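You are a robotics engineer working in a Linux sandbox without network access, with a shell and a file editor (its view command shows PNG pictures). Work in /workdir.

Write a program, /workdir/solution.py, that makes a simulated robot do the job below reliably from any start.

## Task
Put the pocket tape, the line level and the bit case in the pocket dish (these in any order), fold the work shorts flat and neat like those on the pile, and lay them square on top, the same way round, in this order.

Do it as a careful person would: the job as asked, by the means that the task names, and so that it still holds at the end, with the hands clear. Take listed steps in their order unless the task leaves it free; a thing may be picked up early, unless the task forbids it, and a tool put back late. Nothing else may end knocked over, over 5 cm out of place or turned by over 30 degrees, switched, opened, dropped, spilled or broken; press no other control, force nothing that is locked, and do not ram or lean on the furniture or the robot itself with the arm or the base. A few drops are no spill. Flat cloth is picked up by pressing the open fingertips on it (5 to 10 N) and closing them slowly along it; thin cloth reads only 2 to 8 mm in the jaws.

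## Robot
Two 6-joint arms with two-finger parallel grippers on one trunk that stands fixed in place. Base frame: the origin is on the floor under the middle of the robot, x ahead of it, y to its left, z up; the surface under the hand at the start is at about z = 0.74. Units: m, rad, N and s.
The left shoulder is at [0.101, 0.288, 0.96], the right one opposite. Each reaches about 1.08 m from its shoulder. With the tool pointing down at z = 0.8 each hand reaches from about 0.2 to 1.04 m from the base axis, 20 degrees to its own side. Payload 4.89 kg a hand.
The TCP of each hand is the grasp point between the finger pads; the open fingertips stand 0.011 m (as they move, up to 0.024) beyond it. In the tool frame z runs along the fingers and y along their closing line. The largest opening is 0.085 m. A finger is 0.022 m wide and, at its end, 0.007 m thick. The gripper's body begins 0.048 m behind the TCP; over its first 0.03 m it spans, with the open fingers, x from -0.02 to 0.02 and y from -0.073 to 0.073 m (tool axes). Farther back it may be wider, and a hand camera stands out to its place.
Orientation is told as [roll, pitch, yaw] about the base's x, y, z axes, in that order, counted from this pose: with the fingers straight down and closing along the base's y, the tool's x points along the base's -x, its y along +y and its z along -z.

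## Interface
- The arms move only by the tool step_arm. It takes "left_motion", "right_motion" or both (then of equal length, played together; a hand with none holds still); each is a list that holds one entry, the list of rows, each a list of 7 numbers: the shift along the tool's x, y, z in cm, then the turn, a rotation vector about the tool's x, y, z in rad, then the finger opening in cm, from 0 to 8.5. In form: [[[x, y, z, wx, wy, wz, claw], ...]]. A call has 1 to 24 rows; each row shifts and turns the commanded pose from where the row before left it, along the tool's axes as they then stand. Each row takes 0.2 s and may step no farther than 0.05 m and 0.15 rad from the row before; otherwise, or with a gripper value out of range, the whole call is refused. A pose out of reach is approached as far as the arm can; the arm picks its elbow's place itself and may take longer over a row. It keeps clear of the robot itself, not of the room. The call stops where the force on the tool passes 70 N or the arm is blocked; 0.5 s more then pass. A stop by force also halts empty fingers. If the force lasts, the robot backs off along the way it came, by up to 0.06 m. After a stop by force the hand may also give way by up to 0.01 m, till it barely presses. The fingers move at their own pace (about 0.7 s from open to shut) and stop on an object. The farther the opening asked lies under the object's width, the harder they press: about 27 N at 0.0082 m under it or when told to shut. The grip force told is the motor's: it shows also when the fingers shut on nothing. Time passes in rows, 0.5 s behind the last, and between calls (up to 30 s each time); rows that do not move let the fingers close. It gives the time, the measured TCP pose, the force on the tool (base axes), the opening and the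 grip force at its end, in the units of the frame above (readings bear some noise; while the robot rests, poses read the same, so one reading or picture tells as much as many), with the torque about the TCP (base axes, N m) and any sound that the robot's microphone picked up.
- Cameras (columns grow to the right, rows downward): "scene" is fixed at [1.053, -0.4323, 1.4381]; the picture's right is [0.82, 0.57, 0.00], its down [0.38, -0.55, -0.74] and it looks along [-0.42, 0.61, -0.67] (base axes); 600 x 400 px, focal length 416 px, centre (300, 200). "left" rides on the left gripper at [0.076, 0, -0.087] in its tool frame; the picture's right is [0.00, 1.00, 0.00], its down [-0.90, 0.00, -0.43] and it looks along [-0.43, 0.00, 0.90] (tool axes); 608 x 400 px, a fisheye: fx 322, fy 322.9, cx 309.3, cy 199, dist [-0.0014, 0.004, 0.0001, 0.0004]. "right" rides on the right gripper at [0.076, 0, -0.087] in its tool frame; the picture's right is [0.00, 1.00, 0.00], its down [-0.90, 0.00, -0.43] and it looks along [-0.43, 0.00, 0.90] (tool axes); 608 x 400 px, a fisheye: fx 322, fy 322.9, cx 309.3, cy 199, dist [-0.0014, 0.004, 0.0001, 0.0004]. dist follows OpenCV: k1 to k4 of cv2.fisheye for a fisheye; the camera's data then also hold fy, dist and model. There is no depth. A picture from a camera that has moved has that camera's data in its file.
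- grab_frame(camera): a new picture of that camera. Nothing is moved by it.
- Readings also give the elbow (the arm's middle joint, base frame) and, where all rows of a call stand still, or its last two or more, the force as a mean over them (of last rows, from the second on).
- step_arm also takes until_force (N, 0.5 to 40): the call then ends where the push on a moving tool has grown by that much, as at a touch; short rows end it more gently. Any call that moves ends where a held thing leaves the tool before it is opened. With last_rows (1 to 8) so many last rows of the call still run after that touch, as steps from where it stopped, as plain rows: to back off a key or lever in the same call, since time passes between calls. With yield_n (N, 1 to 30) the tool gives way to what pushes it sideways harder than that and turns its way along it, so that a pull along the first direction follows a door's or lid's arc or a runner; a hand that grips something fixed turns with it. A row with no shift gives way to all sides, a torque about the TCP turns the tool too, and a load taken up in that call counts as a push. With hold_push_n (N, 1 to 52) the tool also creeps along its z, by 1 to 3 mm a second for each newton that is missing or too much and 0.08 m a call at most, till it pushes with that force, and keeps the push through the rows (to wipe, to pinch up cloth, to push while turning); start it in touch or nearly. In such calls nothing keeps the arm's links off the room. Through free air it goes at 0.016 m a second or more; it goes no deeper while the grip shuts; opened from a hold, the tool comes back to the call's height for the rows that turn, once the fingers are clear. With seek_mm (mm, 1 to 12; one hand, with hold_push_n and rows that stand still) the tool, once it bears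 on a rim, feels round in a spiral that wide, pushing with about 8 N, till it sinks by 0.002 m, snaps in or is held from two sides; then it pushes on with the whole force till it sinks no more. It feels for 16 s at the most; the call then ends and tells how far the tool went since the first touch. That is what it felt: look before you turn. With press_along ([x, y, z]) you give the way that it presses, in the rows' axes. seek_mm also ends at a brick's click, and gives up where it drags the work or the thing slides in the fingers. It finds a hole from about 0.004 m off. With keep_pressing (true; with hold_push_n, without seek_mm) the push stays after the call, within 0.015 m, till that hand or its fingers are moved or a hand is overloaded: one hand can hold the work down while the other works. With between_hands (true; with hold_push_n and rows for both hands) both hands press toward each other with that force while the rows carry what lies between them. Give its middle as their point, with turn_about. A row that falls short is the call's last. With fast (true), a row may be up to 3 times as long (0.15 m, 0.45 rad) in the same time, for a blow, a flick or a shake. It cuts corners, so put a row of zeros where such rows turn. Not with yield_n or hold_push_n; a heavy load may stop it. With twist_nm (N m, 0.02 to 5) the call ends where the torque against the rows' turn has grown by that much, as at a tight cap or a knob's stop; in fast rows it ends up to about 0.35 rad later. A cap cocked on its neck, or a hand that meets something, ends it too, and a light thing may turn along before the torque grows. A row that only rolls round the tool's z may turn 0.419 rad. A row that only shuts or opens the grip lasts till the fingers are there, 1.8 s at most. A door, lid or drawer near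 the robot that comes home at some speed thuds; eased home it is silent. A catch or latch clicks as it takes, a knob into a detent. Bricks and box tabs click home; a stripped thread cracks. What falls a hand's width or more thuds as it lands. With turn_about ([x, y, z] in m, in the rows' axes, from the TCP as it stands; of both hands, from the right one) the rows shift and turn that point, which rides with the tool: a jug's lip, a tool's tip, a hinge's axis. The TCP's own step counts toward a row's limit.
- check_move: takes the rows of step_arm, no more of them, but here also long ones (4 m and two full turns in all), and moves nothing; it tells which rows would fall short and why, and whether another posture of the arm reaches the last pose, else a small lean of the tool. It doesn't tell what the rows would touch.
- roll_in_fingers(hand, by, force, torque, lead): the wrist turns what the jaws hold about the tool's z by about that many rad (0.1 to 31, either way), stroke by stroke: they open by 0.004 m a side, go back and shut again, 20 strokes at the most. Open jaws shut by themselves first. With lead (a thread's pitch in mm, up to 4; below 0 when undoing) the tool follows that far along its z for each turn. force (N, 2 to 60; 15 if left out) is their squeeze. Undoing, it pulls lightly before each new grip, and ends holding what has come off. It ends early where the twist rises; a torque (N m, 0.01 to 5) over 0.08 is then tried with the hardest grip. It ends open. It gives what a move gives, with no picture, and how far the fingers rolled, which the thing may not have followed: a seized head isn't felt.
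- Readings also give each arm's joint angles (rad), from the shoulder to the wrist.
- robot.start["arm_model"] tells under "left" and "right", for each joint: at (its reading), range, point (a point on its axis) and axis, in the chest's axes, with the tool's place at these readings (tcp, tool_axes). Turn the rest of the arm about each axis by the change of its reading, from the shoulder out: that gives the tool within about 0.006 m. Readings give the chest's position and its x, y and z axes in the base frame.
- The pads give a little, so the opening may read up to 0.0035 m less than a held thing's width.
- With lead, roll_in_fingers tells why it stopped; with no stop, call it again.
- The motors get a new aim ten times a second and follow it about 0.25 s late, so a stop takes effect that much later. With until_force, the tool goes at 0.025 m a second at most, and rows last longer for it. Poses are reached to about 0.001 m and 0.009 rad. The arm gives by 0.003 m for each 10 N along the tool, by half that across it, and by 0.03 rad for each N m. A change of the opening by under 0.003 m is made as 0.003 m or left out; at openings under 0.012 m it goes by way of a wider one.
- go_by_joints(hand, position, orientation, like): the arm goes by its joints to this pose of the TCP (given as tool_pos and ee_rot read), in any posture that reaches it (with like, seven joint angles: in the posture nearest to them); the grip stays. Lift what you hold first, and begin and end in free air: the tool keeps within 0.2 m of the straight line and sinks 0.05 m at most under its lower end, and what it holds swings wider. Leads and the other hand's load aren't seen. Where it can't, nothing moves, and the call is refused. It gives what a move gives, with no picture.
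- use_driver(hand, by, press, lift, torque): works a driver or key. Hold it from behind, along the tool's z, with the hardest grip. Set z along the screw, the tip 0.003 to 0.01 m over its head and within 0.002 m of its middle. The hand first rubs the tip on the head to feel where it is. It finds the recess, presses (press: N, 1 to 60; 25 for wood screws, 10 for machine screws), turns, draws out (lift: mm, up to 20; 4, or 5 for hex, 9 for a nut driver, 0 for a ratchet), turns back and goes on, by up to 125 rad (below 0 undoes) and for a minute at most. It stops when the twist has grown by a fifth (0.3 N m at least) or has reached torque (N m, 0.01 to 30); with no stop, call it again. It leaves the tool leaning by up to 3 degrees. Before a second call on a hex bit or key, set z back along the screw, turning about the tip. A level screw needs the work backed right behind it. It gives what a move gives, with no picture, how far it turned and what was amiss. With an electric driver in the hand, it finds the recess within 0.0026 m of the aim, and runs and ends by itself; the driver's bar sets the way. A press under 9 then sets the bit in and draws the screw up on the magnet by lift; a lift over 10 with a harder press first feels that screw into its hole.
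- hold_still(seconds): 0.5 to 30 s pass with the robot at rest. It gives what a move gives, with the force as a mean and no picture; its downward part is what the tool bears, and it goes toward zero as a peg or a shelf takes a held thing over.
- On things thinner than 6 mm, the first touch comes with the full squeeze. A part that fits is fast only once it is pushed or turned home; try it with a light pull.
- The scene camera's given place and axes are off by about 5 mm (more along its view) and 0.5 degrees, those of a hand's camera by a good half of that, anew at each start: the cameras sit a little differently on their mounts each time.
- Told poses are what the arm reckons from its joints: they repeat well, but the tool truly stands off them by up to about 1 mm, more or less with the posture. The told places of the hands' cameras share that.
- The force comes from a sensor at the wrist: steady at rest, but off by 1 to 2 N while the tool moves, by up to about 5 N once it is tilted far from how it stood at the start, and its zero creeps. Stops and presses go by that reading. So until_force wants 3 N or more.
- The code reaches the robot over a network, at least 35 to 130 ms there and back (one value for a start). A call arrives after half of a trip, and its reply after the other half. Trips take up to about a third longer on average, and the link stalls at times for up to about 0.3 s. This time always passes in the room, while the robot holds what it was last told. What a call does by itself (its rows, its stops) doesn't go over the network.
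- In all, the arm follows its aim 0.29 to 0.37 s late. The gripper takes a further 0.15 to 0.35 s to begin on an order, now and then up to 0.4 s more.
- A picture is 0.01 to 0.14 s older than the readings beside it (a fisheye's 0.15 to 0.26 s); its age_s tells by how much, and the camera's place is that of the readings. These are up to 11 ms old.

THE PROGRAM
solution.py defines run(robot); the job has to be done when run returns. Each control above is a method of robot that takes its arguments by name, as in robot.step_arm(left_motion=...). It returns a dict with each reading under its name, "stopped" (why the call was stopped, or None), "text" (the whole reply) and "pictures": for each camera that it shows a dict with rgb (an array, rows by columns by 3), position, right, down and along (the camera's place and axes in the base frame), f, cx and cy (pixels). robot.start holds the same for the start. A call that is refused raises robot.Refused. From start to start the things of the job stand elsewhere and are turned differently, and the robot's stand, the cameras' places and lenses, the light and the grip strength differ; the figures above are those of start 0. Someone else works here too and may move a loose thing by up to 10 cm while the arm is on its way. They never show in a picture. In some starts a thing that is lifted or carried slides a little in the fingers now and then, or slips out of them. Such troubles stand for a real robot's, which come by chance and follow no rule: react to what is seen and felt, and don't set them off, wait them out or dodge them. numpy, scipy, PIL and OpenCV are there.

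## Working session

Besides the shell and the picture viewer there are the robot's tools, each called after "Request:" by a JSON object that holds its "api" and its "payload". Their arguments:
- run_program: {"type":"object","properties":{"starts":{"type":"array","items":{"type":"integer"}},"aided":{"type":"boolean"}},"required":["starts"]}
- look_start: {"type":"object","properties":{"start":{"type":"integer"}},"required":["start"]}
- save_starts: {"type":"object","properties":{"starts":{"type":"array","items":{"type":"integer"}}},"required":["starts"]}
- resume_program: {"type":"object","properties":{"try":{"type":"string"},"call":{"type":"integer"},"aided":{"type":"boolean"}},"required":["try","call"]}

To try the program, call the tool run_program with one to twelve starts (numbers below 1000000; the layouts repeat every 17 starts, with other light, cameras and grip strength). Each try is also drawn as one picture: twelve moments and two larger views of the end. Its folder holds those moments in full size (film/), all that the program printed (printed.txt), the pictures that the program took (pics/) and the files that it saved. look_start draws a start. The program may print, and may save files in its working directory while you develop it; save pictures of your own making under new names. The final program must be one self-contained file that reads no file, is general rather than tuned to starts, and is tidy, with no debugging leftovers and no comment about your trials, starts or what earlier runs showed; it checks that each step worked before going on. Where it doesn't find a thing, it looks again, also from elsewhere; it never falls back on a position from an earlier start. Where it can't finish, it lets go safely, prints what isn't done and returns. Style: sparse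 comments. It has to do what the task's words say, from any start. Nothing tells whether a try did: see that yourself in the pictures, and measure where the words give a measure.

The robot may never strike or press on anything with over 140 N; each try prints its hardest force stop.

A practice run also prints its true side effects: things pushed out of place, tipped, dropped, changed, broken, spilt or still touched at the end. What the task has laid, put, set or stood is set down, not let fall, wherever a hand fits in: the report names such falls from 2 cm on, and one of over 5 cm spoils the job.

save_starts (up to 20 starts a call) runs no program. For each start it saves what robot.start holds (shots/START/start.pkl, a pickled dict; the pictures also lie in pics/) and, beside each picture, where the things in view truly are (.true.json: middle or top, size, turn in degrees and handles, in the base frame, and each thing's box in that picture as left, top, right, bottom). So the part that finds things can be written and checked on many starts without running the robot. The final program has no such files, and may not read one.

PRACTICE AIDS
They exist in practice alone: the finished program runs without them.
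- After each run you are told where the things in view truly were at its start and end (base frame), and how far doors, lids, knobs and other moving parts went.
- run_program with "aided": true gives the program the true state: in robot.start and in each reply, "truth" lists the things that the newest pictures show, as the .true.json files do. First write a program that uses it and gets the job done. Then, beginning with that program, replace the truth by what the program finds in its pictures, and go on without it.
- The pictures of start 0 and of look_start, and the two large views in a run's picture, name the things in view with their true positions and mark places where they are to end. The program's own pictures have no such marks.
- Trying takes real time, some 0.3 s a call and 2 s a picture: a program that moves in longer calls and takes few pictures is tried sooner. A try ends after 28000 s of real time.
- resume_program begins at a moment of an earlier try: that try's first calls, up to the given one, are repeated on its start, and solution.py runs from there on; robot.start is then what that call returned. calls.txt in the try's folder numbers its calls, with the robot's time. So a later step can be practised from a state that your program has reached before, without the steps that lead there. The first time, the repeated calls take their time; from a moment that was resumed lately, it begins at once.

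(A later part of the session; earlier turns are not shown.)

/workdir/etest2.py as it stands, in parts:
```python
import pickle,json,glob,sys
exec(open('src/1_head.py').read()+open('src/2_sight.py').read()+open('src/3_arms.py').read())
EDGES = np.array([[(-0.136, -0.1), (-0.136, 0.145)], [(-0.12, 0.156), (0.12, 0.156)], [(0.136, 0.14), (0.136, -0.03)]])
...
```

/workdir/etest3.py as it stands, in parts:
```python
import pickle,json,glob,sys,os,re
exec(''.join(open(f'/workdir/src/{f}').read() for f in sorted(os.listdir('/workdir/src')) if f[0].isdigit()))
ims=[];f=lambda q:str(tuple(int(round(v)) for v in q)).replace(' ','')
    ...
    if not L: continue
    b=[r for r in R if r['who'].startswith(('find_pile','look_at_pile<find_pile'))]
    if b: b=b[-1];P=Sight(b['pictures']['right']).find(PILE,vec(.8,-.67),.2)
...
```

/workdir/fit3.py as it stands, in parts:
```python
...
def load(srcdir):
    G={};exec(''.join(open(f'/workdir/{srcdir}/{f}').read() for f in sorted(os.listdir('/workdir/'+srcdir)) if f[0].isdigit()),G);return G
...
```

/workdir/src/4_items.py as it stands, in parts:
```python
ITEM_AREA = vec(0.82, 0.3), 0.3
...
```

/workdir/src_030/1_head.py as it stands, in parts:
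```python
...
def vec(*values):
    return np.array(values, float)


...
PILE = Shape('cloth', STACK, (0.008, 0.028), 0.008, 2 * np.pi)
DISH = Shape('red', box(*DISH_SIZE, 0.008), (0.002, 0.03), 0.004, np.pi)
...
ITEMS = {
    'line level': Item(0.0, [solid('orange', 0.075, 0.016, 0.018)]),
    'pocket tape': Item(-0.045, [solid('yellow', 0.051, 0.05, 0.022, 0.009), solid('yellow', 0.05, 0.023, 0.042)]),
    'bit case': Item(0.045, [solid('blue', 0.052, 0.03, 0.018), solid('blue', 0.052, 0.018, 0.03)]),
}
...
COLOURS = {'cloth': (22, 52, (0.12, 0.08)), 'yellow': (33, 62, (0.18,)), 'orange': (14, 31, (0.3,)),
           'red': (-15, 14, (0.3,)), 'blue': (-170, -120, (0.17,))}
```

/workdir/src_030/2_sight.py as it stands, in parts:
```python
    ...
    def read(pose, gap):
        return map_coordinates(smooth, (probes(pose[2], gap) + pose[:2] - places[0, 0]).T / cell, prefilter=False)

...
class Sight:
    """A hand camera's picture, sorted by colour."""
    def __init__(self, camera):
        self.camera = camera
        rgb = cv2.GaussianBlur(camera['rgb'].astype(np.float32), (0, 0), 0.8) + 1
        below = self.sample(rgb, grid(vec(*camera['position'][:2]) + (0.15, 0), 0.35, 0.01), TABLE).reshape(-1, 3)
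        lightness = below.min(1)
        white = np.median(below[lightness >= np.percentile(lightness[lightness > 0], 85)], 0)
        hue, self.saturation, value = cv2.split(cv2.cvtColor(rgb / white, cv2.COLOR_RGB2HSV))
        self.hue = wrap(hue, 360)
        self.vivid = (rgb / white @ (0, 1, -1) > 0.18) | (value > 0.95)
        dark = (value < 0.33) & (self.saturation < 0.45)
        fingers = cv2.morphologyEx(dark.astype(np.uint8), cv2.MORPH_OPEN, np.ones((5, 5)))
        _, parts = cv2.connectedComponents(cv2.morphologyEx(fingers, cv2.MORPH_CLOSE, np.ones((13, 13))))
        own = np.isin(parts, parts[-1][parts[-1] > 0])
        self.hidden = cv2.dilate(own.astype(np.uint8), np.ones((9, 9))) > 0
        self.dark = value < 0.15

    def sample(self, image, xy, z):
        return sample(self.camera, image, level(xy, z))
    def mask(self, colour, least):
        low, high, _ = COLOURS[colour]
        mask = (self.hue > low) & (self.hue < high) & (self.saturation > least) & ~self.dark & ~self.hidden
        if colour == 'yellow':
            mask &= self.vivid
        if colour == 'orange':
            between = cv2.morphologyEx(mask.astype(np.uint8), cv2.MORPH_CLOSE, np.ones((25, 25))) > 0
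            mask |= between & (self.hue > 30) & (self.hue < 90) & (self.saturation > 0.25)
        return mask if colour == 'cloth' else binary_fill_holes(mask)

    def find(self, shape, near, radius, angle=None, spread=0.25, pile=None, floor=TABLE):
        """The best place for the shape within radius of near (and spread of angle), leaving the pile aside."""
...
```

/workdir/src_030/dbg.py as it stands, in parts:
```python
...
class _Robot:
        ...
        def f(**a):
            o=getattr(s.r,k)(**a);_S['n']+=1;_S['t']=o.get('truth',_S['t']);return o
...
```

View /workdir/v/a.png

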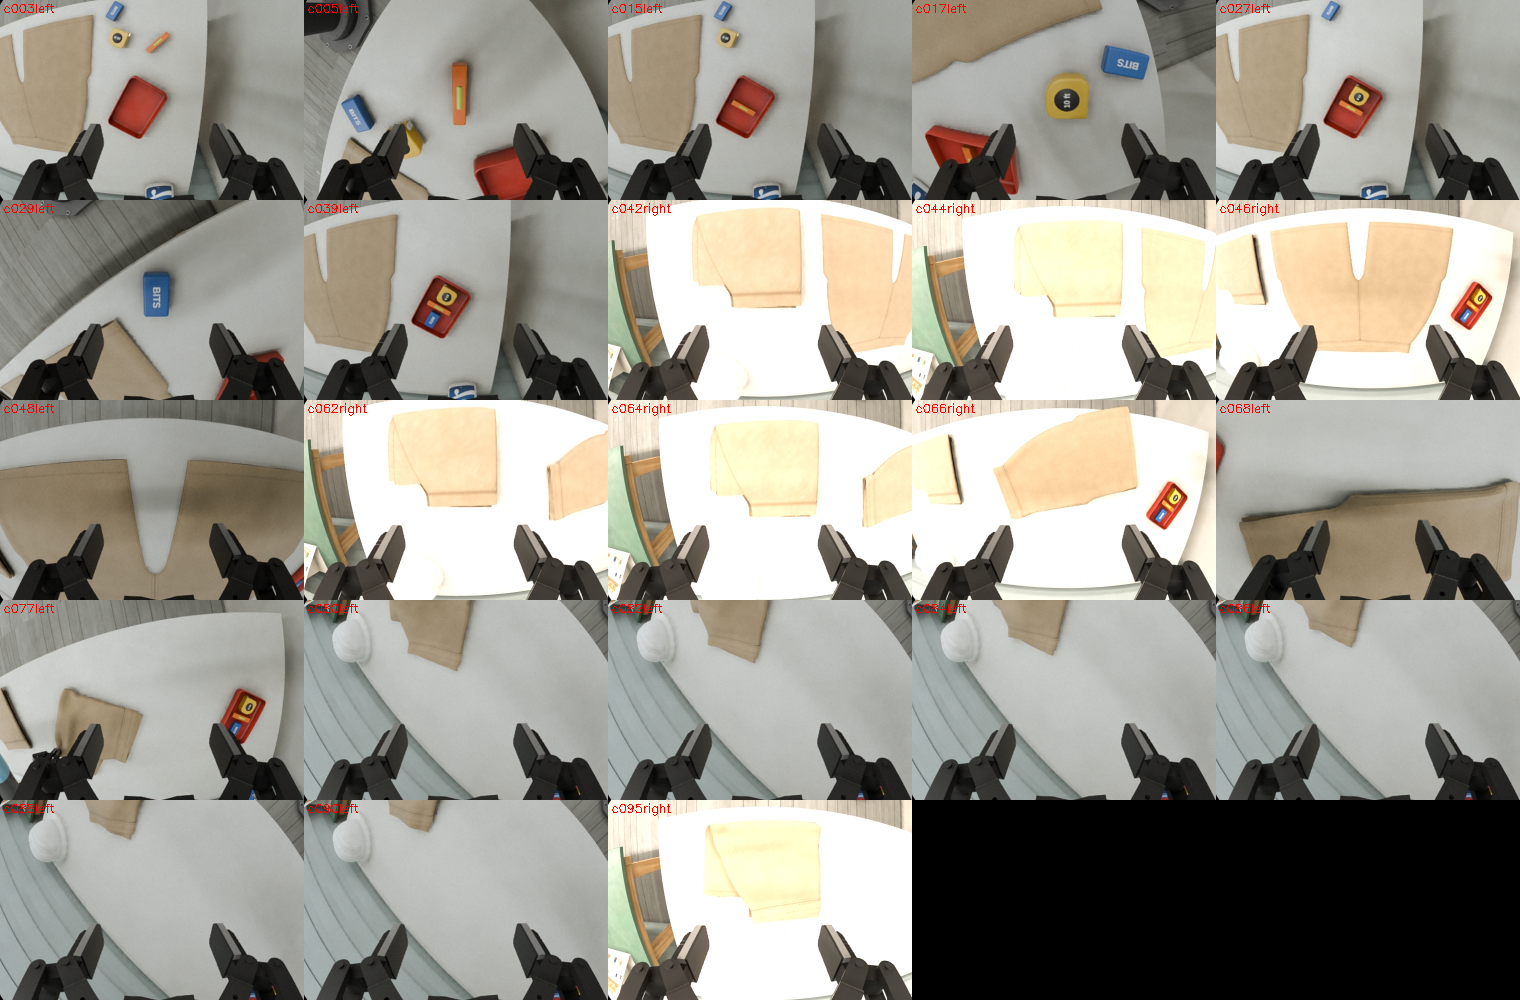

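Request:
{"api": "save_starts", "payload": {"starts": [1020,1021,1022,1023,1024,1025,1026,1027,1028,1029,1030,1031,1032,1033,1034,1035,1036,1037,1038,1039]}}

```text
shots/1020: start.pkl, pics/000_scene.true.json, pics/000_right.true.json, pics/000_left.true.json
shots/1021: start.pkl, pics/000_scene.true.json, pics/000_right.true.json, pics/000_left.true.json
shots/1022: start.pkl, pics/000_scene.true.json, pics/000_right.true.json, pics/000_left.true.json
shots/1023: start.pkl, pics/000_scene.true.json, pics/000_right.true.json, pics/000_left.true.json
shots/1024: start.pkl, pics/000_scene.true.json, pics/000_right.true.json, pics/000_left.true.json
shots/1025: start.pkl, pics/000_scene.true.json, pics/000_right.true.json, pics/000_left.true.json
shots/1026: start.pkl, pics/000_scene.true.json, pics/000_right.true.json, pics/000_left.true.json
shots/1027: start.pkl, pics/000_scene.true.json, pics/000_right.true.json, pics/000_left.true.json
shots/1028: start.pkl, pics/000_scene.true.json, pics/000_right.true.json, pics/000_left.true.json
shots/1029: start.pkl, pics/000_scene.true.json, pics/000_right.true.json, pics/000_left.true.json
shots/1030: start.pkl, pics/000_scene.true.json, pics/000_right.true.json, pics/000_left.true.json
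shots/1031: start.pkl, pics/000_scene.true.json, pics/000_right.true.json, pics/000_left.true.json
shots/1032: start.pkl, pics/000_scene.true.json, pics/000_right.true.json, pics/000_left.true.json
shots/1033: start.pkl, pics/000_scene.true.json, pics/000_right.true.json, pics/000_left.true.json
shots/1034: start.pkl, pics/000_scene.true.json, pics/000_right.true.json, pics/000_left.true.json
shots/1035: start.pkl, pics/000_scene.true.json, pics/000_right.true.json, pics/000_left.true.json
shots/1036: start.pkl, pics/000_scene.true.json, pics/000_right.true.json, pics/000_left.true.json
shots/1037: start.pkl, pics/000_scene.true.json, pics/000_right.true.json, pics/000_left.true.json
shots/1038: start.pkl, pics/000_scene.true.json, pics/000_right.true.json, pics/000_left.true.json
shots/1039: start.pkl, pics/000_scene.true.json, pics/000_right.true.json, pics/000_left.true.json
```

Request:
{"api": "save_starts", "payload": {"starts": [1040,1041,1042,1043,1044,1045,1046,1047,1048,1049,1050,1051,1052,1053,1069,1086,1103,1120,1065,1082]}}

```text
shots/1040: start.pkl, pics/000_scene.true.json, pics/000_right.true.json, pics/000_left.true.json
shots/1041: start.pkl, pics/000_scene.true.json, pics/000_right.true.json, pics/000_left.true.json
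shots/1042: start.pkl, pics/000_scene.true.json, pics/000_right.true.json, pics/000_left.true.json
shots/1043: start.pkl, pics/000_scene.true.json, pics/000_right.true.json, pics/000_left.true.json
shots/1044: start.pkl, pics/000_scene.true.json, pics/000_right.true.json, pics/000_left.true.json
shots/1045: start.pkl, pics/000_scene.true.json, pics/000_right.true.json, pics/000_left.true.json
shots/1046: start.pkl, pics/000_scene.true.json, pics/000_right.true.json, pics/000_left.true.json
shots/1047: start.pkl, pics/000_scene.true.json, pics/000_right.true.json, pics/000_left.true.json
shots/1048: start.pkl, pics/000_scene.true.json, pics/000_right.true.json, pics/000_left.true.json
shots/1049: start.pkl, pics/000_scene.true.json, pics/000_right.true.json, pics/000_left.true.json
shots/1050: start.pkl, pics/000_scene.true.json, pics/000_right.true.json, pics/000_left.true.json
shots/1051: start.pkl, pics/000_scene.true.json, pics/000_right.true.json, pics/000_left.true.json
shots/1052: start.pkl, pics/000_scene.true.json, pics/000_right.true.json, pics/000_left.true.json
shots/1053: start.pkl, pics/000_scene.true.json, pics/000_right.true.json, pics/000_left.true.json
shots/1069: start.pkl, pics/000_scene.true.json, pics/000_right.true.json, pics/000_left.true.json
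shots/1086: start.pkl, pics/000_scene.true.json, pics/000_right.true.json, pics/000_left.true.json
shots/1103: start.pkl, pics/000_scene.true.json, pics/000_right.true.json, pics/000_left.true.json
shots/1120: start.pkl, pics/000_scene.true.json, pics/000_right.true.json, pics/000_left.true.json
shots/1065: start.pkl, pics/000_scene.true.json, pics/000_right.true.json, pics/000_left.true.json
shots/1082: start.pkl, pics/000_scene.true.json, pics/000_right.true.json, pics/000_left.true.json
```

```bash
cd /workdir; python3 - <<'E'
import pickle,glob,cv2,numpy as np
rows={}
for s in sorted(map(int,__import__('os').listdir('shots'))):
    r=pickle.load(open(f'shots/{s}/start.pkl','rb'))
    o=[]
    for h in ('left','right'):
        g=r['pictures'][h]['rgb'].astype(float).mean(2)
        o.append(f"{h[0]} fin {np.median(np.r_[g[350:390,90:140].ravel(),g[350:390,480:530].ravel()]):3.0f} mean {g.mean():3.0f} p95 {np.percentile(g,95):3.0f}")
    rows.setdefault(s%17,[]).append((s,o,np.round(r['left_tool_pos'],2),np.round(r['right_tool_pos'],2)))
for k in sorted(rows):
    for s,o,a,b in rows[k]: print(k,s,*o,a,b)
E
```

```text
0 0 l fin  18 mean 122 p95 180 r fin  12 mean 109 p95 163 [0.54 0.43 1.06] [ 0.62 -0.11  1.  ]
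0 17 l fin  18 mean 112 p95 155 r fin  20 mean 127 p95 191 [0.56 0.42 1.07] [ 0.62 -0.16  1.  ]
0 34 l fin  22 mean 121 p95 180 r fin  23 mean 136 p95 204 [0.57 0.46 1.07] [ 0.55 -0.08  1.08]
0 1020 l fin  16 mean 131 p95 178 r fin  22 mean 112 p95 157 [0.61 0.49 1.06] [ 0.65 -0.07  0.99]
0 1037 l fin  12 mean 123 p95 178 r fin  15 mean 111 p95 181 [0.66 0.4  1.05] [ 0.55 -0.09  1.02]
1 1 l fin  19 mean 116 p95 170 r fin  22 mean 135 p95 202 [0.63 0.48 0.98] [ 0.55 -0.09  1.06]
1 18 l fin  21 mean 131 p95 197 r fin  18 mean 134 p95 197 [0.57 0.42 1.02] [ 0.61 -0.16  1.04]
1 35 l fin  14 mean 114 p95 176 r fin  14 mean 109 p95 175 [0.52 0.37 1.07] [ 0.55 -0.13  0.98]
1 1021 l fin  20 mean 150 p95 201 r fin  26 mean 134 p95 190 [0.65 0.39 1.01] [ 0.63 -0.16  1.03]
1 1038 l fin  13 mean 117 p95 173 r fin  19 mean 117 p95 180 [0.57 0.41 0.99] [ 0.55 -0.11  1.  ]
2 2 l fin  16 mean 131 p95 181 r fin  24 mean 127 p95 179 [0.54 0.36 1.05] [ 0.54 -0.14  1.06]
2 19 l fin  25 mean 127 p95 170 r fin  29 mean 135 p95 195 [0.66 0.36 1.07] [ 0.6  -0.11  0.98]
2 36 l fin  30 mean 140 p95 189 r fin  17 mean 131 p95 191 [0.7  0.35 0.99] [ 0.54 -0.14  1.05]
2 1022 l fin  13 mean 117 p95 166 r fin  21 mean 141 p95 202 [0.63 0.37 1.07] [ 0.59 -0.21  1.04]
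2 1039 l fin  18 mean 124 p95 180 r fin  27 mean 135 p95 201 [0.6  0.31 1.01] [ 0.59 -0.11  0.99]
3 3 l fin  20 mean 124 p95 189 r fin  17 mean 108 p95 163 [0.5  0.32 1.07] [ 0.56 -0.07  1.05]
3 20 l fin  13 mean 111 p95 154 r fin  23 mean 122 p95 186 [0.53 0.34 1.01] [ 0.54 -0.14  1.  ]
3 1023 l fin  33 mean 127 p95 170 r fin  23 mean 119 p95 169 [0.62 0.45 0.98] [ 0.54 -0.13  0.99]
3 1040 l fin  29 mean 128 p95 177 r fin  19 mean 127 p95 183 [0.53 0.41 1.  ] [ 0.59 -0.1   1.03]
4 4 l fin  18 mean 117 p95 169 r fin  17 mean 128 p95 198 [0.65 0.33 1.06] [ 0.58 -0.18  1.05]
4 21 l fin  11 mean 110 p95 170 r fin  16 mean 110 p95 177 [0.54 0.34 0.98] [ 0.54 -0.16  0.98]
4 1024 l fin  20 mean 120 p95 170 r fin  16 mean 127 p95 192 [0.58 0.34 1.04] [ 0.54 -0.16  1.08]
4 1041 l fin  14 mean 104 p95 166 r fin  18 mean 118 p95 186 [0.52 0.34 0.98] [ 0.54 -0.14  1.07]
5 5 l fin  12 mean  99 p95 148 r fin  20 mean 136 p95 200 [0.51 0.32 1.07] [ 0.58 -0.17  1.08]
5 22 l fin  15 mean 110 p95 158 r fin  19 mean 128 p95 185 [0.57 0.38 1.07] [ 0.64 -0.14  1.05]
5 1025 l fin  16 mean 109 p95 158 r fin  14 mean 114 p95 180 [0.58 0.41 1.07] [ 0.55 -0.12  1.07]
5 1042 l fin  39 mean 179 p95 246 r fin  26 mean 129 p95 183 [0.55 0.32 1.03] [ 0.55 -0.1   1.05]
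6 6 l fin  12 mean 120 p95 165 r fin  17 mean 122 p95 177 [0.6  0.46 1.07] [ 0.55 -0.08  1.01]
6 23 l fin  22 mean 124 p95 184 r fin  19 mean 130 p95 189 [0.59 0.48 0.98] [ 0.64 -0.17  1.03]
6 1026 l fin  17 mean 117 p95 180 r fin  12 mean 108 p95 178 [0.58 0.37 1.01] [ 0.56 -0.07  1.05]
6 1043 l fin  15 mean 109 p95 168 r fin  12 mean 106 p95 167 [0.57 0.47 1.03] [ 0.55 -0.1   1.05]
7 7 l fin  10 mean  98 p95 146 r fin  17 mean 132 p95 194 [0.54 0.26 1.02] [ 0.62 -0.16  1.01]
7 24 l fin  26 mean 144 p95 198 r fin  14 mean 120 p95 178 [0.67 0.35 0.98] [ 0.58 -0.15  0.98]
7 1027 l fin  16 mean 107 p95 168 r fin  10 mean 111 p95 176 [0.46 0.32 1.06] [ 0.53 -0.18  1.02]
7 1044 l fin  28 mean 158 p95 229 r fin  24 mean 149 p95 226 [0.62 0.3  1.01] [ 0.55 -0.1   1.06]
8 8 l fin   9 mean 110 p95 160 r fin  18 mean 108 p95 164 [0.59 0.45 1.03] [ 0.56 -0.03  1.04]
8 25 l fin  28 mean 139 p95 212 r fin  16 mean 117 p95 177 [0.5  0.46 1.06] [ 0.56 -0.06  1.04]
8 1028 l fin  26 mean 131 p95 183 r fin  15 mean 125 p95 179 [0.61 0.48 1.04] [ 0.56 -0.03  1.08]
8 1045 l fin  13 mean 102 p95 156 r fin  13 mean 112 p95 173 [0.58 0.55 0.99] [ 0.55 -0.11  1.07]
9 9 l fin  19 mean 149 p95 203 r fin  25 mean 131 p95 194 [0.6  0.28 1.06] [ 0.54 -0.14  1.08]
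9 26 l fin  22 mean 118 p95 165 r fin  29 mean 135 p95 197 [0.58 0.31 1.01] [ 0.58 -0.12  1.02]
9 1029 l fin  15 mean 120 p95 173 r fin   9 mean 105 p95 154 [0.69 0.29 1.  ] [ 0.66 -0.26  1.07]
9 1046 l fin   9 mean 107 p95 151 r fin  17 mean 111 p95 163 [0.57 0.27 0.99] [ 0.65 -0.16  1.02]
10 10 l fin  17 mean 102 p95 164 r fin  23 mean 138 p95 199 [0.45 0.34 1.03] [ 0.61 -0.19  1.  ]
10 27 l fin  23 mean 115 p95 161 r fin  20 mean 123 p95 182 [0.5  0.38 1.02] [ 0.59 -0.12  1.05]
10 1030 l fin   8 mean  98 p95 142 r fin  12 mean 108 p95 168 [0.69 0.39 1.07] [ 0.59 -0.21  1.05]
10 1047 l fin  25 mean 124 p95 170 r fin  18 mean 134 p95 194 [0.6  0.43 1.03] [ 0.55 -0.11  1.05]
11 11 l fin  18 mean  97 p95 151 r fin  18 mean 110 p95 171 [0.28 0.57 0.98] [ 0.54 -0.16  1.  ]
11 28 l fin  11 mean 108 p95 155 r fin  22 mean 114 p95 166 [0.61 0.47 1.  ] [ 0.62 -0.14  1.02]
11 1031 l fin  13 mean 101 p95 157 r fin  13 mean 100 p95 164 [0.57 0.42 1.07] [ 0.54 -0.14  1.  ]
11 1048 l fin  14 mean 103 p95 164 r fin  21 mean 122 p95 189 [0.47 0.38 1.06] [ 0.54 -0.14  1.01]
11 1065 l fin  21 mean 125 p95 180 r fin  16 mean 128 p95 181 [0.59 0.37 1.06] [ 0.66 -0.16  1.01]
11 1082 l fin  31 mean 137 p95 186 r fin  16 mean 120 p95 170 [0.58 0.46 0.99] [ 0.54 -0.13  1.03]
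12 12 l fin  10 mean 107 p95 148 r fin  29 mean 147 p95 216 [0.62 0.36 0.98] [ 0.62 -0.12  1.06]
12 29 l fin  18 mean 114 p95 167 r fin  21 mean 122 p95 193 [0.53 0.3  1.07] [ 0.55 -0.13  0.98]
12 1032 l fin   9 mean 107 p95 159 r fin  15 mean 112 p95 165 [0.61 0.42 1.02] [ 0.64 -0.2   1.06]
12 1049 l fin  13 mean 115 p95 161 r fin  14 mean 113 p95 164 [0.61 0.42 0.98] [ 0.55 -0.12  1.07]
13 13 l fin   9 mean 119 p95 167 r fin  12 mean 114 p95 167 [0.55 0.3  1.08] [ 0.67 -0.18  1.01]
13 30 l fin  19 mean 120 p95 175 r fin  16 mean 129 p95 193 [0.56 0.36 1.05] [ 0.64 -0.19  1.06]
13 1033 l fin  17 mean 115 p95 170 r fin  17 mean 119 p95 187 [0.59 0.38 1.01] [ 0.54 -0.13  1.03]
13 1050 l fin  18 mean 128 p95 184 r fin  20 mean 131 p95 188 [0.54 0.38 1.04] [ 0.66 -0.24  1.02]
14 14 l fin  27 mean 143 p95 197 r fin  18 mean 131 p95 200 [0.7  0.34 1.03] [ 0.54 -0.14  1.03]
14 31 l fin  14 mean 111 p95 158 r fin  22 mean 113 p95 168 [0.51 0.34 0.99] [ 0.54 -0.16  1.01]
14 1034 l fin  11 mean 124 p95 173 r fin  14 mean 118 p95 181 [0.72 0.35 1.01] [ 0.56 -0.21  1.02]
14 1051 l fin  19 mean 147 p95 203 r fin  24 mean 129 p95 192 [0.7  0.39 1.01] [ 0.55 -0.11  1.02]
15 15 l fin  21 mean 132 p95 184 r fin  24 mean 139 p95 205 [0.6  0.38 1.07] [ 0.55 -0.13  0.97]
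15 32 l fin  17 mean 120 p95 177 r fin  13 mean 102 p95 166 [0.67 0.4  1.01] [ 0.55 -0.12  1.01]
15 1035 l fin  13 mean 133 p95 179 r fin  18 mean 134 p95 190 [0.63 0.37 1.05] [ 0.69 -0.22  1.  ]
15 1052 l fin   9 mean 116 p95 163 r fin  13 mean 122 p95 185 [0.54 0.28 1.01] [ 0.64 -0.19  1.02]
15 1069 l fin  24 mean 153 p95 214 r fin  18 mean 112 p95 166 [0.6  0.38 1.05] [ 0.53 -0.17  1.04]
15 1086 l fin  15 mean 125 p95 176 r fin  27 mean 144 p95 196 [0.51 0.36 1.  ] [ 0.66 -0.24  1.06]
15 1103 l fin  22 mean 144 p95 195 r fin  24 mean 148 p95 205 [0.62 0.36 0.98] [ 0.69 -0.26  1.01]
15 1120 l fin  11 mean 111 p95 160 r fin  17 mean 130 p95 186 [0.63 0.31 1.  ] [ 0.66 -0.21  1.04]
16 16 l fin  15 mean 109 p95 165 r fin  17 mean 107 p95 166 [0.51 0.47 1.05] [ 0.56 -0.04  1.06]
16 33 l fin  27 mean 138 p95 182 r fin  21 mean 141 p95 201 [0.65 0.45 1.02] [ 0.56 -0.02  1.03]
16 1036 l fin  13 mean 116 p95 159 r fin  14 mean 101 p95 155 [0.64 0.48 1.06] [ 0.55 -0.12  1.06]
16 1053 l fin  13 mean 113 p95 163 r fin  19 mean 130 p95 195 [0.54 0.37 1.07] [ 0.56 -0.05  1.  ]
```

```bash
cd /workdir; head -c 1500 runs/030_start49/calls.txt; head -3 runs/030_start49/log.txt
python3 - <<'E'
import re
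p='src/2_sight.py';s=open(p).read()
s=s.replace("""        self.dark = value < 0.15
""","""        self.dark = value < 0.15
        self.glare = rgb[..., 0] > 248
""")
s=s.replace("""        low, high, _ = COLOURS[colour]
        mask = (self.hue > low) & (self.hue < high) & (self.saturation > least) & ~self.dark & ~self.hidden
""","""        low, high, _ = COLOURS[colour]
        high = high + 15 * self.glare  # Overexposed, warm colours turn yellow.
        mask = (self.hue > low) & (self.hue < high) & (self.saturation > least) & ~self.dark & ~self.hidden
""")
open(p,'w').write(s)
E
cat > gaintest.py <<'E'
import pickle,glob,sys,os,re
from multiprocessing import Pool
exec(''.join(open(f'/workdir/src/{f}').read() for f in sorted(os.listdir('/workdir/src')) if f[0].isdigit()))
cv2.setNumThreads(1)
def finds(s,who):
    if who.startswith('survey'):
        o={'dish':s.find(DISH,*ITEM_AREA)}
        for n,i in ITEMS.items(): o[n]=max((s.find(h,*ITEM_AREA) for h in i.shapes),key=lambda p:min(p.score,.9))
        return o
    if 'find_pile' in who: return {'pile':s.find(PILE,vec(.8,-.67),.25)}
    return {}
def one(g):
    r=pickle.load(open(g,'rb'));c=list(r['pictures'].values())[0];ref=finds(Sight(c),r['who']);out=[]
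    if not ref: return out
    l=c['rgb'].min(2);w=np.percentile(l,90)
    for target in (110,260,300,330):
        c2=dict(c,rgb=np.clip(c['rgb']*(target/w),0,255).astype(np.uint8))
        for n,p in finds(Sight(c2),r['who']).items(): out.append((target,n,p.score,np.linalg.norm(p.xy-ref[n].xy),ref[n].score,g))
    return out
G=sorted(glob.glob('runs/030_start5[0-6]/c*.pkl'))
with Pool(8) as P: A=sum(P.map(one,G),[])
for t in (110,260,300,330):
    for n in ['dish',*ITEMS,'pile']:
        a=np.array([x[2:5] for x in A if x[0]==t and x[1]==n]);print(t,n,len(a),'score min/med',a[:,0].min().round(2),np.median(a[:,0]).round(2),'err max',a[:,1].max().round(4),'bad',((a[:,0]<.6)|(a[:,1]>.01)).sum())
E
nproc; time python3 gaintest.py; python3 etest3.py 030_start49
```

```text
1 3.0 s step_arm
2 5.5 s step_arm
3 5.5 s grab_frame
4 8.3 s step_arm
5 8.3 s grab_frame
6 10.3 s step_arm
7 12.5 s step_arm
8 14.2 s step_arm
9 15.3 s step_arm
10 18.1 s step_arm
11 21.0 s step_arm
12 22.5 s step_arm
13 23.6 s step_arm
14 27.6 s step_arm
15 27.6 s grab_frame
16 30.8 s step_arm
17 30.8 s grab_frame
18 32.5 s step_arm
19 34.8 s step_arm
20 37.6 s step_arm
21 38.7 s step_arm
22 41.8 s step_arm
23 44.7 s step_arm
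24 46.2 s step_arm
25 47.3 s step_arm
26 51.9 s step_arm
27 51.9 s grab_frame
28 54.8 s step_arm
29 54.9 s grab_frame
30 56.7 s step_arm
31 58.8 s step_arm
32 60.6 s step_arm
33 61.7 s step_arm
34 64.8 s step_arm
35 67.7 s step_arm
36 68.8 s step_arm
37 69.9 s step_arm
38 72.2 s step_arm
39 72.3 s grab_frame
40 74.8 s step_arm
41 75.9 s step_arm
42 76.0 s grab_frame
43 77.5 s step_arm
44 77.5 s grab_frame
45 81.2 s step_arm
46 81.3 s grab_frame
47 85.8 s step_arm
48 85.9 s grab_frame
49 87.4 s step_arm
50 93.4 s step_arm
51 95.5 s step_arm
52 96.6 s step_arm
53 106.6 s step_arm
54 108.5 s step_arm
55 110.2 s step_arm
56 119.9 s step_arm
57 125.5 s step_arm
58 129.6 s step_arm
59 132.4 s step_arm
60 134.7 s step_arm
61 137.8 s step_arm
62 137.9 s grab_frame
63 139.4 s step_arm
64 139.5 s grab_frame
65 143.3 s step_arm
66 143.3 s grab_frame
67 148.6 s step_arm
68 148.6 s grab_frame
69 149.9 s step_arm
70 154.3 s step_arm
71 155.4 s step_arm
72 161.9 s step_arm
73 167.5 s step_arm
74 170.6 s step_arm
75 173.6 s step_arm
76 176.5 s step_arm
77 176.6 s grab_1 3.0 _run_code l[0.466, 0.311, 1.07] F0.7 op85.3 r[0.78, -0.67, 1.1] F-0.2 op85.3 
2 5.5 survey l[0.78, 0.3, 1.099] F0.2 op85.3 
3 look left survey<fill_dish
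2
110 dish 34 score min/med 1.0 1.0 err max 0.0001 bad 0
110 line level 34 score min/med 0.71 1.0 err max 0.0002 bad 0
110 pocket tape 34 score min/med 0.74 1.0 err max 0.0002 bad 0
110 bit case 34 score min/med 0.77 1.0 err max 0.0001 bad 0
110 pile 28 score min/med 0.97 1.0 err max 0.0003 bad 0
260 dish 34 score min/med 1.0 1.0 err max 0.0008 bad 0
260 line level 34 score min/med 0.72 1.0 err max 0.0009 bad 0
260 pocket tape 34 score min/med 0.66 0.99 err max 0.0017 bad 0
260 bit case 34 score min/med 0.76 1.0 err max 0.0034 bad 0
260 pile 28 score min/med 0.69 1.0 err max 0.0121 bad 1
300 dish 34 score min/med 1.0 1.0 err max 0.0006 bad 0
300 line level 34 score min/med 0.69 1.0 err max 0.2825 bad 2
300 pocket tape 34 score min/med 0.45 0.96 err max 0.2318 bad 5
300 bit case 34 score min/med 0.76 1.0 err max 0.0037 bad 0
300 pile 28 score min/med 0.94 1.0 err max 0.0018 bad 0
330 dish 34 score min/med 1.0 1.0 err max 0.0008 bad 0
330 line level 34 score min/med 0.4 1.0 err max 0.4547 bad 2
330 pocket tape 34 score min/med 0.32 0.89 err max 0.4779 bad 11
330 bit case 34 score min/med 0.77 1.0 err max 0.0037 bad 0
330 pile 28 score min/med 0.21 0.99 err max 0.4396 bad 8
030_start49 0 pile [ 0.76 -0.72] 0.05 oh 0.008
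real	0m56.292s
user	1m40.141s
sys	0m8.803s
```

```bash
cd /workdir; cat >> gaintest.py <<'E'
ims=[]
for x in A:
    if x[0] in(260,300) and (x[2]<.6 or x[3]>.01):
        print(x);c=list(pickle.load(open(x[5],'rb'))['pictures'].values())[0];w=np.percentile(c['rgb'].min(2),90)
        c=dict(c,rgb=np.clip(c['rgb']*(x[0]/w),0,255).astype(np.uint8));s=Sight(c)
        col={'pile':'cloth','line level':'orange','pocket tape':'yellow'}[x[1]];m=s.mask(col,COLOURS[col][2][0])
        ims.append(cv2.resize(np.vstack([c['rgb'][:,:,::-1],np.dstack([m*255]*3).astype(np.uint8)]),None,fx=.6,fy=.6))
while len(ims)%4: ims.append(ims[0]*0)
cv2.imwrite('v/a.png',np.vstack([np.hstack(ims[i:i+4]) for i in range(0,len(ims),4)]))
E
python3 gaintest.py | tail -8
```

```text
(300, 'line level', np.float64(0.8052496132168263), np.float64(0.2775034884276048), np.float64(0.7118694731856079), 'runs/030_start50/c048.pkl')
(260, 'pile', np.float64(0.7891341809474124), np.float64(0.012141631392091463), np.float64(1.0), 'runs/030_start50/c073.pkl')
(300, 'line level', np.float64(0.7932491040602254), np.float64(0.28254167295653326), np.float64(0.7685143662261822), 'runs/030_start51/c027.pkl')
(300, 'pocket tape', np.float64(0.4512228394258386), np.float64(0.08173359860391752), np.float64(0.9913169220315508), 'runs/030_start52/c003.pkl')
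(300, 'pocket tape', np.float64(0.5061197135331794), np.float64(0.18301505010062105), np.float64(0.9999608469352025), 'runs/030_start52/c015.pkl')
(300, 'pocket tape', np.float64(0.8920089664029047), np.float64(0.21863587623317374), np.float64(0.9983191799814897), 'runs/030_start56/c003.pkl')
(300, 'pocket tape', np.float64(0.5502275304292591), np.float64(0.23179448516334805), np.float64(0.9975711983275433), 'runs/030_start56/c015.pkl')
(300, 'pocket tape', np.float64(0.5969763643855169), np.float64(0.22365002290825892), np.float64(0.9971371632231978), 'runs/030_start56/c024.pkl')
```

View /workdir/v/a.png

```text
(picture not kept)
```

```bash
cd /workdir; grep -n glare src/2_sight.py; cp src/2_sight.py /tmp/2_all.py
sed -i 's/high = high + 15 \* self.glare /high = high + 15 * self.glare * (colour == "cloth") /' src/2_sight.py
python3 gaintest.py | head -20; cp /tmp/2_all.py src/2_sight.py
```

```text
93:        self.glare = rgb[..., 0] > 248
100:        high = high + 15 * self.glare  # Overexposed, warm colours turn yellow.
110 dish 34 score min/med 1.0 1.0 err max 0.0001 bad 0
110 line level 34 score min/med 0.71 1.0 err max 0.0002 bad 0
110 pocket tape 34 score min/med 0.74 1.0 err max 0.0002 bad 0
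110 bit case 34 score min/med 0.77 1.0 err max 0.0001 bad 0
110 pile 28 score min/med 0.97 1.0 err max 0.0003 bad 0
260 dish 34 score min/med 1.0 1.0 err max 0.0008 bad 0
260 line level 34 score min/med 0.72 1.0 err max 0.001 bad 0
260 pocket tape 34 score min/med 0.66 0.99 err max 0.0017 bad 0
260 bit case 34 score min/med 0.76 1.0 err max 0.0034 bad 0
260 pile 28 score min/med 0.69 1.0 err max 0.0121 bad 1
300 dish 34 score min/med 1.0 1.0 err max 0.0004 bad 0
300 line level 34 score min/med 0.01 0.97 err max 0.4299 bad 4
300 pocket tape 34 score min/med 0.45 0.96 err max 0.2318 bad 5
300 bit case 34 score min/med 0.76 1.0 err max 0.0037 bad 0
300 pile 28 score min/med 0.94 1.0 err max 0.0018 bad 0
330 dish 34 score min/med 1.0 1.0 err max 0.0007 bad 0
330 line level 34 score min/med 0.26 0.9 err max 0.646 bad 7
330 pocket tape 34 score min/med 0.32 0.89 err max 0.4779 bad 11
330 bit case 34 score min/med 0.77 1.0 err max 0.0037 bad 0
330 pile 28 score min/med 0.21 0.99 err max 0.4396 bad 8
```

```bash
cd /workdir; python3 sides.py 029; python3 sides.py 030; python3 sides.py 026; python3 etest3.py 030 >/dev/null; diff src_027/5_cloth.py src/5_cloth.py
```

```text
029_start37 [ 0.76  -0.667]  0.15 r 0.331  near far right left [-2  6 -4 -3]  bare pile [ -5  -4 -14  -5]
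029_start38 [ 0.866 -0.668]  0.03 r 0.342  near far right left [4 1 5 1]  bare pile [ -4  -2 -11  -4]
029_start39 [ 0.805 -0.716]  0.08 r 0.338  near far right left [5 4 5 4]  bare pile [ -2  -2 -10  -2]
029_start40 [ 0.799 -0.65 ]  0.13 r 0.339  near far right left [ -3   8 -11   1]  bare pile [ -5  -5 -14  -6]
029_start41 [ 0.801 -0.721] -0.30 r 0.338  near far right left [  8   4 -12   9]  bare pile [-1 -2 -8 -1]
029_start42 [ 0.773 -0.626]  0.21 r 0.337  near far right left [ 4  4 -7 -1]  bare pile [ -3  -2 -10  -3]
029_start44 [ 0.861 -0.683]  0.06 r 0.337  near far right left [ 2  1 -5 -1]  bare pile [ -4  -4 -12  -4]
029_start45 [ 0.855 -0.69 ]  0.17 r 0.343  near far right left [12 18  3  4]  bare pile [-1 -1 -8 -1]
029_start46 [ 0.849 -0.739] -0.07 r 0.336  near far right left [ 5  6 -1  1]  bare pile [-1  0 -7 -1]
029_start47 [ 0.744 -0.696] -0.02 r 0.338  near far right left [  5   3 -12   5]  bare pile [ -2  -3 -10  -4]
029_start48 [ 0.793 -0.729]  0.31 r 0.344  near far right left [ 5 13  9 -3]  bare pile [ -2  -1 -10  -3]
mean [ 0.3382  0.0681  0.0041  0.0062 -0.0026  0.0014] 
sd [0.0034 0.1555 0.004  0.0049 0.0067 0.0031]
near [ 0.735  -0.0095  0.0038]
far [0.6252 0.0116 0.0046]
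right [ 0.7299  0.0179 -0.0047]
left [ 0.3068 -0.0169  0.0022]
030_start49 [ 0.756 -0.724]  0.05 r 0.337  near far right left [1 2 9 6]  bare pile [-2  0 -8 -1]
030_start50 [ 0.804 -0.599] -0.27 r 0.336  near far right left [ 3 -1 -1 13]  bare pile [-3 -2 -9 -3]
030_start51 [ 0.823 -0.641] -0.12 r 0.334  near far right left [ 1  6 11  6]  bare pile [ -3  -3 -10  -3]
030_start52 [ 0.752 -0.675] -0.03 r 0.334  near far right left [ 1  1 -2  3]  bare pile [ -3  -3 -12  -4]
030_start53 [ 0.841 -0.718]  0.09 r 0.338  near far right left [-1  2  2  1]  bare pile [ -3  -3 -11  -4]
030_start54 [ 0.757 -0.668]  0.16 r 0.334  near far right left [12  3 17  3]  bare pile [ -3  -1 -11  -3]
030_start55 [ 0.864 -0.667]  0.03 r 0.343  near far right left [ 3  3  4 14]  bare pile [-1 -1 -9 -2]
030_start56 [ 0.805 -0.715]  0.08 r 0.336  near far right left [  2   1 -11  11]  bare pile [-1  0 -8 -1]
030_start57 [ 0.8   -0.651]  0.12 r 0.334  near far right left [-1  5  5  3]  bare pile [ -3  -2 -10  -4]
030_start58 [ 0.803 -0.724] -0.30 r 0.331  near far right left [-4  8 10  4]  bare pile [ -3  -3 -11  -4]
030_start59 [ 0.775 -0.627]  0.20 r 0.339  near far right left [ -5   1 -16   8]  bare pile [ -4  -4 -12  -5]
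030_start60 [ 0.786 -0.674]  0.05 r 0.336  near far right left [-2  5 12  6]  bare pile [ -2  -2 -11  -4]
mean [0.3359 0.0043 0.0008 0.003  0.0031 0.006 ] 
sd [0.003  0.1522 0.0042 0.0024 0.0091 0.004 ]
near [-0.1553  0.0051  0.0006]
far [-0.35   -0.0013  0.0026]
right [-1.0517 -0.0061  0.0019]
left [ 1.0104 -0.0131  0.0072]
026_start37 [ 0.761 -0.667]  0.15 r 0.332  near far right left [ 7 -2  2  2]  bare pile [ -4  -4 -13  -5]
026_start38 [ 0.866 -0.667]  0.03 r 0.342  near far right left [ 7 -1  3 10]  bare pile [ -3  -2 -11  -4]
026_start39 [ 0.805 -0.716]  0.08 r 0.340  near far right left [12 -1 13  4]  bare pile [ -3  -1 -10  -3]
026_start40 [ 0.799 -0.65 ]  0.13 r 0.332  near far right left [ 3 -4  3  2]  bare pile [ -6  -5 -14  -6]
026_start41 [ 0.801 -0.721] -0.30 r 0.337  near far right left [ 9  4 -1 14]  bare pile [-1 -2 -9  3]
026_start42 [ 0.773 -0.627]  0.21 r 0.335  near far right left [11 -1 -5  8]  bare pile [ -3  -2 -11  -2]
026_start43 [ 0.786 -0.679]  0.03 r 0.337  near far right left [12 -3 -2  7]  bare pile [-2 -1 -9 -2]
026_start44 [ 0.861 -0.683]  0.06 r 0.335  near far right left [13 -2  1  2]  bare pile [ -3  -4 -12  -4]
026_start45 [ 0.855 -0.691]  0.17 r 0.352  near far right left [ 5 12 -1 20]  bare pile [-1 -1 -9 -1]
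026_start46 [ 0.85  -0.741] -0.07 r 0.337  near far right left [ 6 -1  1 11]  bare pile [ 0 -1 -7 -2]
026_start47 [ 0.743 -0.696] -0.02 r 0.353  near far right left [ 5  6 -6 20]  bare pile [ -3  -2 -11  -4]
026_start48 [ 0.793 -0.729]  0.31 r 0.344  near far right left [ 10   7 -14  13]  bare pile [ -2  -1 -10  -2]
mean [ 0.3396  0.0653  0.0083  0.0012 -0.0006  0.0091] 
sd [0.0068 0.149  0.0031 0.0047 0.006  0.0065]
near [-0.1263  0.0017  0.0086]
far [ 5.806e-01  8.000e-04 -4.000e-04]
right [-0.2369 -0.0117  0.0008]
left [ 0.8497 -0.0104  0.0075]
8c8
< CORNER, WAIST = vec(-0.118, -0.091), vec(0.135, 0.156)
---
> CORNER, DIAGONAL = vec(-0.118, -0.091), vec(0.237, 0.235)
131c131
<     inner, outer = half.at(0.208, -0.035), half.at(0.195, -0.255)
---
>     inner, outer = half.at(0.213, -0.035), half.at(0.2, -0.255)
206,210c206,209
< def swing(sight, shorts):
<     """How far the towed shorts have swung from this place, by the waist's corner; 0 if that isn't seen."""
<     local = grid(WAIST, 0.07, 0.001)
<     colour = sight.sample(sight.saturation * sight.mask('cloth', 0.08), shorts.at(0, 0) + turned(local, shorts.angle),
<                           TABLE + 0.012)
---
> def diagonal(sight, shorts):
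>     """The way from the towed corner to the waist's, as it is seen, or else as it is expected."""
>     local = grid(CORNER + DIAGONAL + 0.01, 0.07, 0.001)
>     colour = sight.sample(sight.saturation * sight.mask('cloth', 0.08), shorts.spread(local), TABLE + 0.012)
213,216c212,220
<         return 0.0
<     tip = cloth[cloth.sum(1) > cloth.sum(1).max() - 0.006].mean(0) - CORNER
<     print('swing', round(bearing(tip) - bearing(WAIST - CORNER), 3), np.linalg.norm(tip).round(3))
<     return bearing(tip) - bearing(WAIST - CORNER) if 0.31 < np.linalg.norm(tip) < 0.37 else 0.0
---
>         return DIAGONAL
>     way = cloth[cloth.sum(1) > cloth.sum(1).max() - 0.006].mean(0) - CORNER
>     print('swing', round(bearing(way) - bearing(DIAGONAL), 3), np.linalg.norm(way).round(3))
>     return way if 0.31 < np.linalg.norm(way) < 0.37 else DIAGONAL
> 
> 
> def centred(pile, span):
>     """Where shorts with a diagonal of this length lie evenly on the pile."""
>     return Place(pile.at(*vec(0.0065, -0.002) - (span - np.linalg.norm(DIAGONAL)) * vec(0.35, 0.55)), pile.angle)
224c228
<     shorts, trail = path[-1], TRAIL
---
>     shorts, trail, spans = path[-1], TRAIL, []
226,228c230,234
<         off = swing(rig.look('left'), shorts)
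<         trail = np.clip(trail - gain * off, TRAIL - 0.2, TRAIL + 0.35)
<         path = towing_path(held_at(shorts.at(*CORNER), shorts.angle + off), pile, trail)
---
>         way = diagonal(rig.look('left'), shorts)
>         swing = bearing(way) - bearing(DIAGONAL)
>         spans.append(np.linalg.norm(way))
>         trail = np.clip(trail - gain * swing, TRAIL - 0.2, TRAIL + 0.35)
>         path = towing_path(held_at(shorts.at(*CORNER), shorts.angle + swing), centred(pile, np.median(spans)), trail)
233d238
<     print('end', pile.local(path[-1].xy).round(3), round(trail, 2))
242c247
<     cloth = sight.sample(sight.mask('cloth', 0.12), pile.xy + turned(local, pile.angle), PILE_TOP + 0.008) > 0.5
---
>     cloth = sight.sample(sight.mask('cloth', 0.12), pile.spread(local), PILE_TOP + 0.008) > 0.5
```

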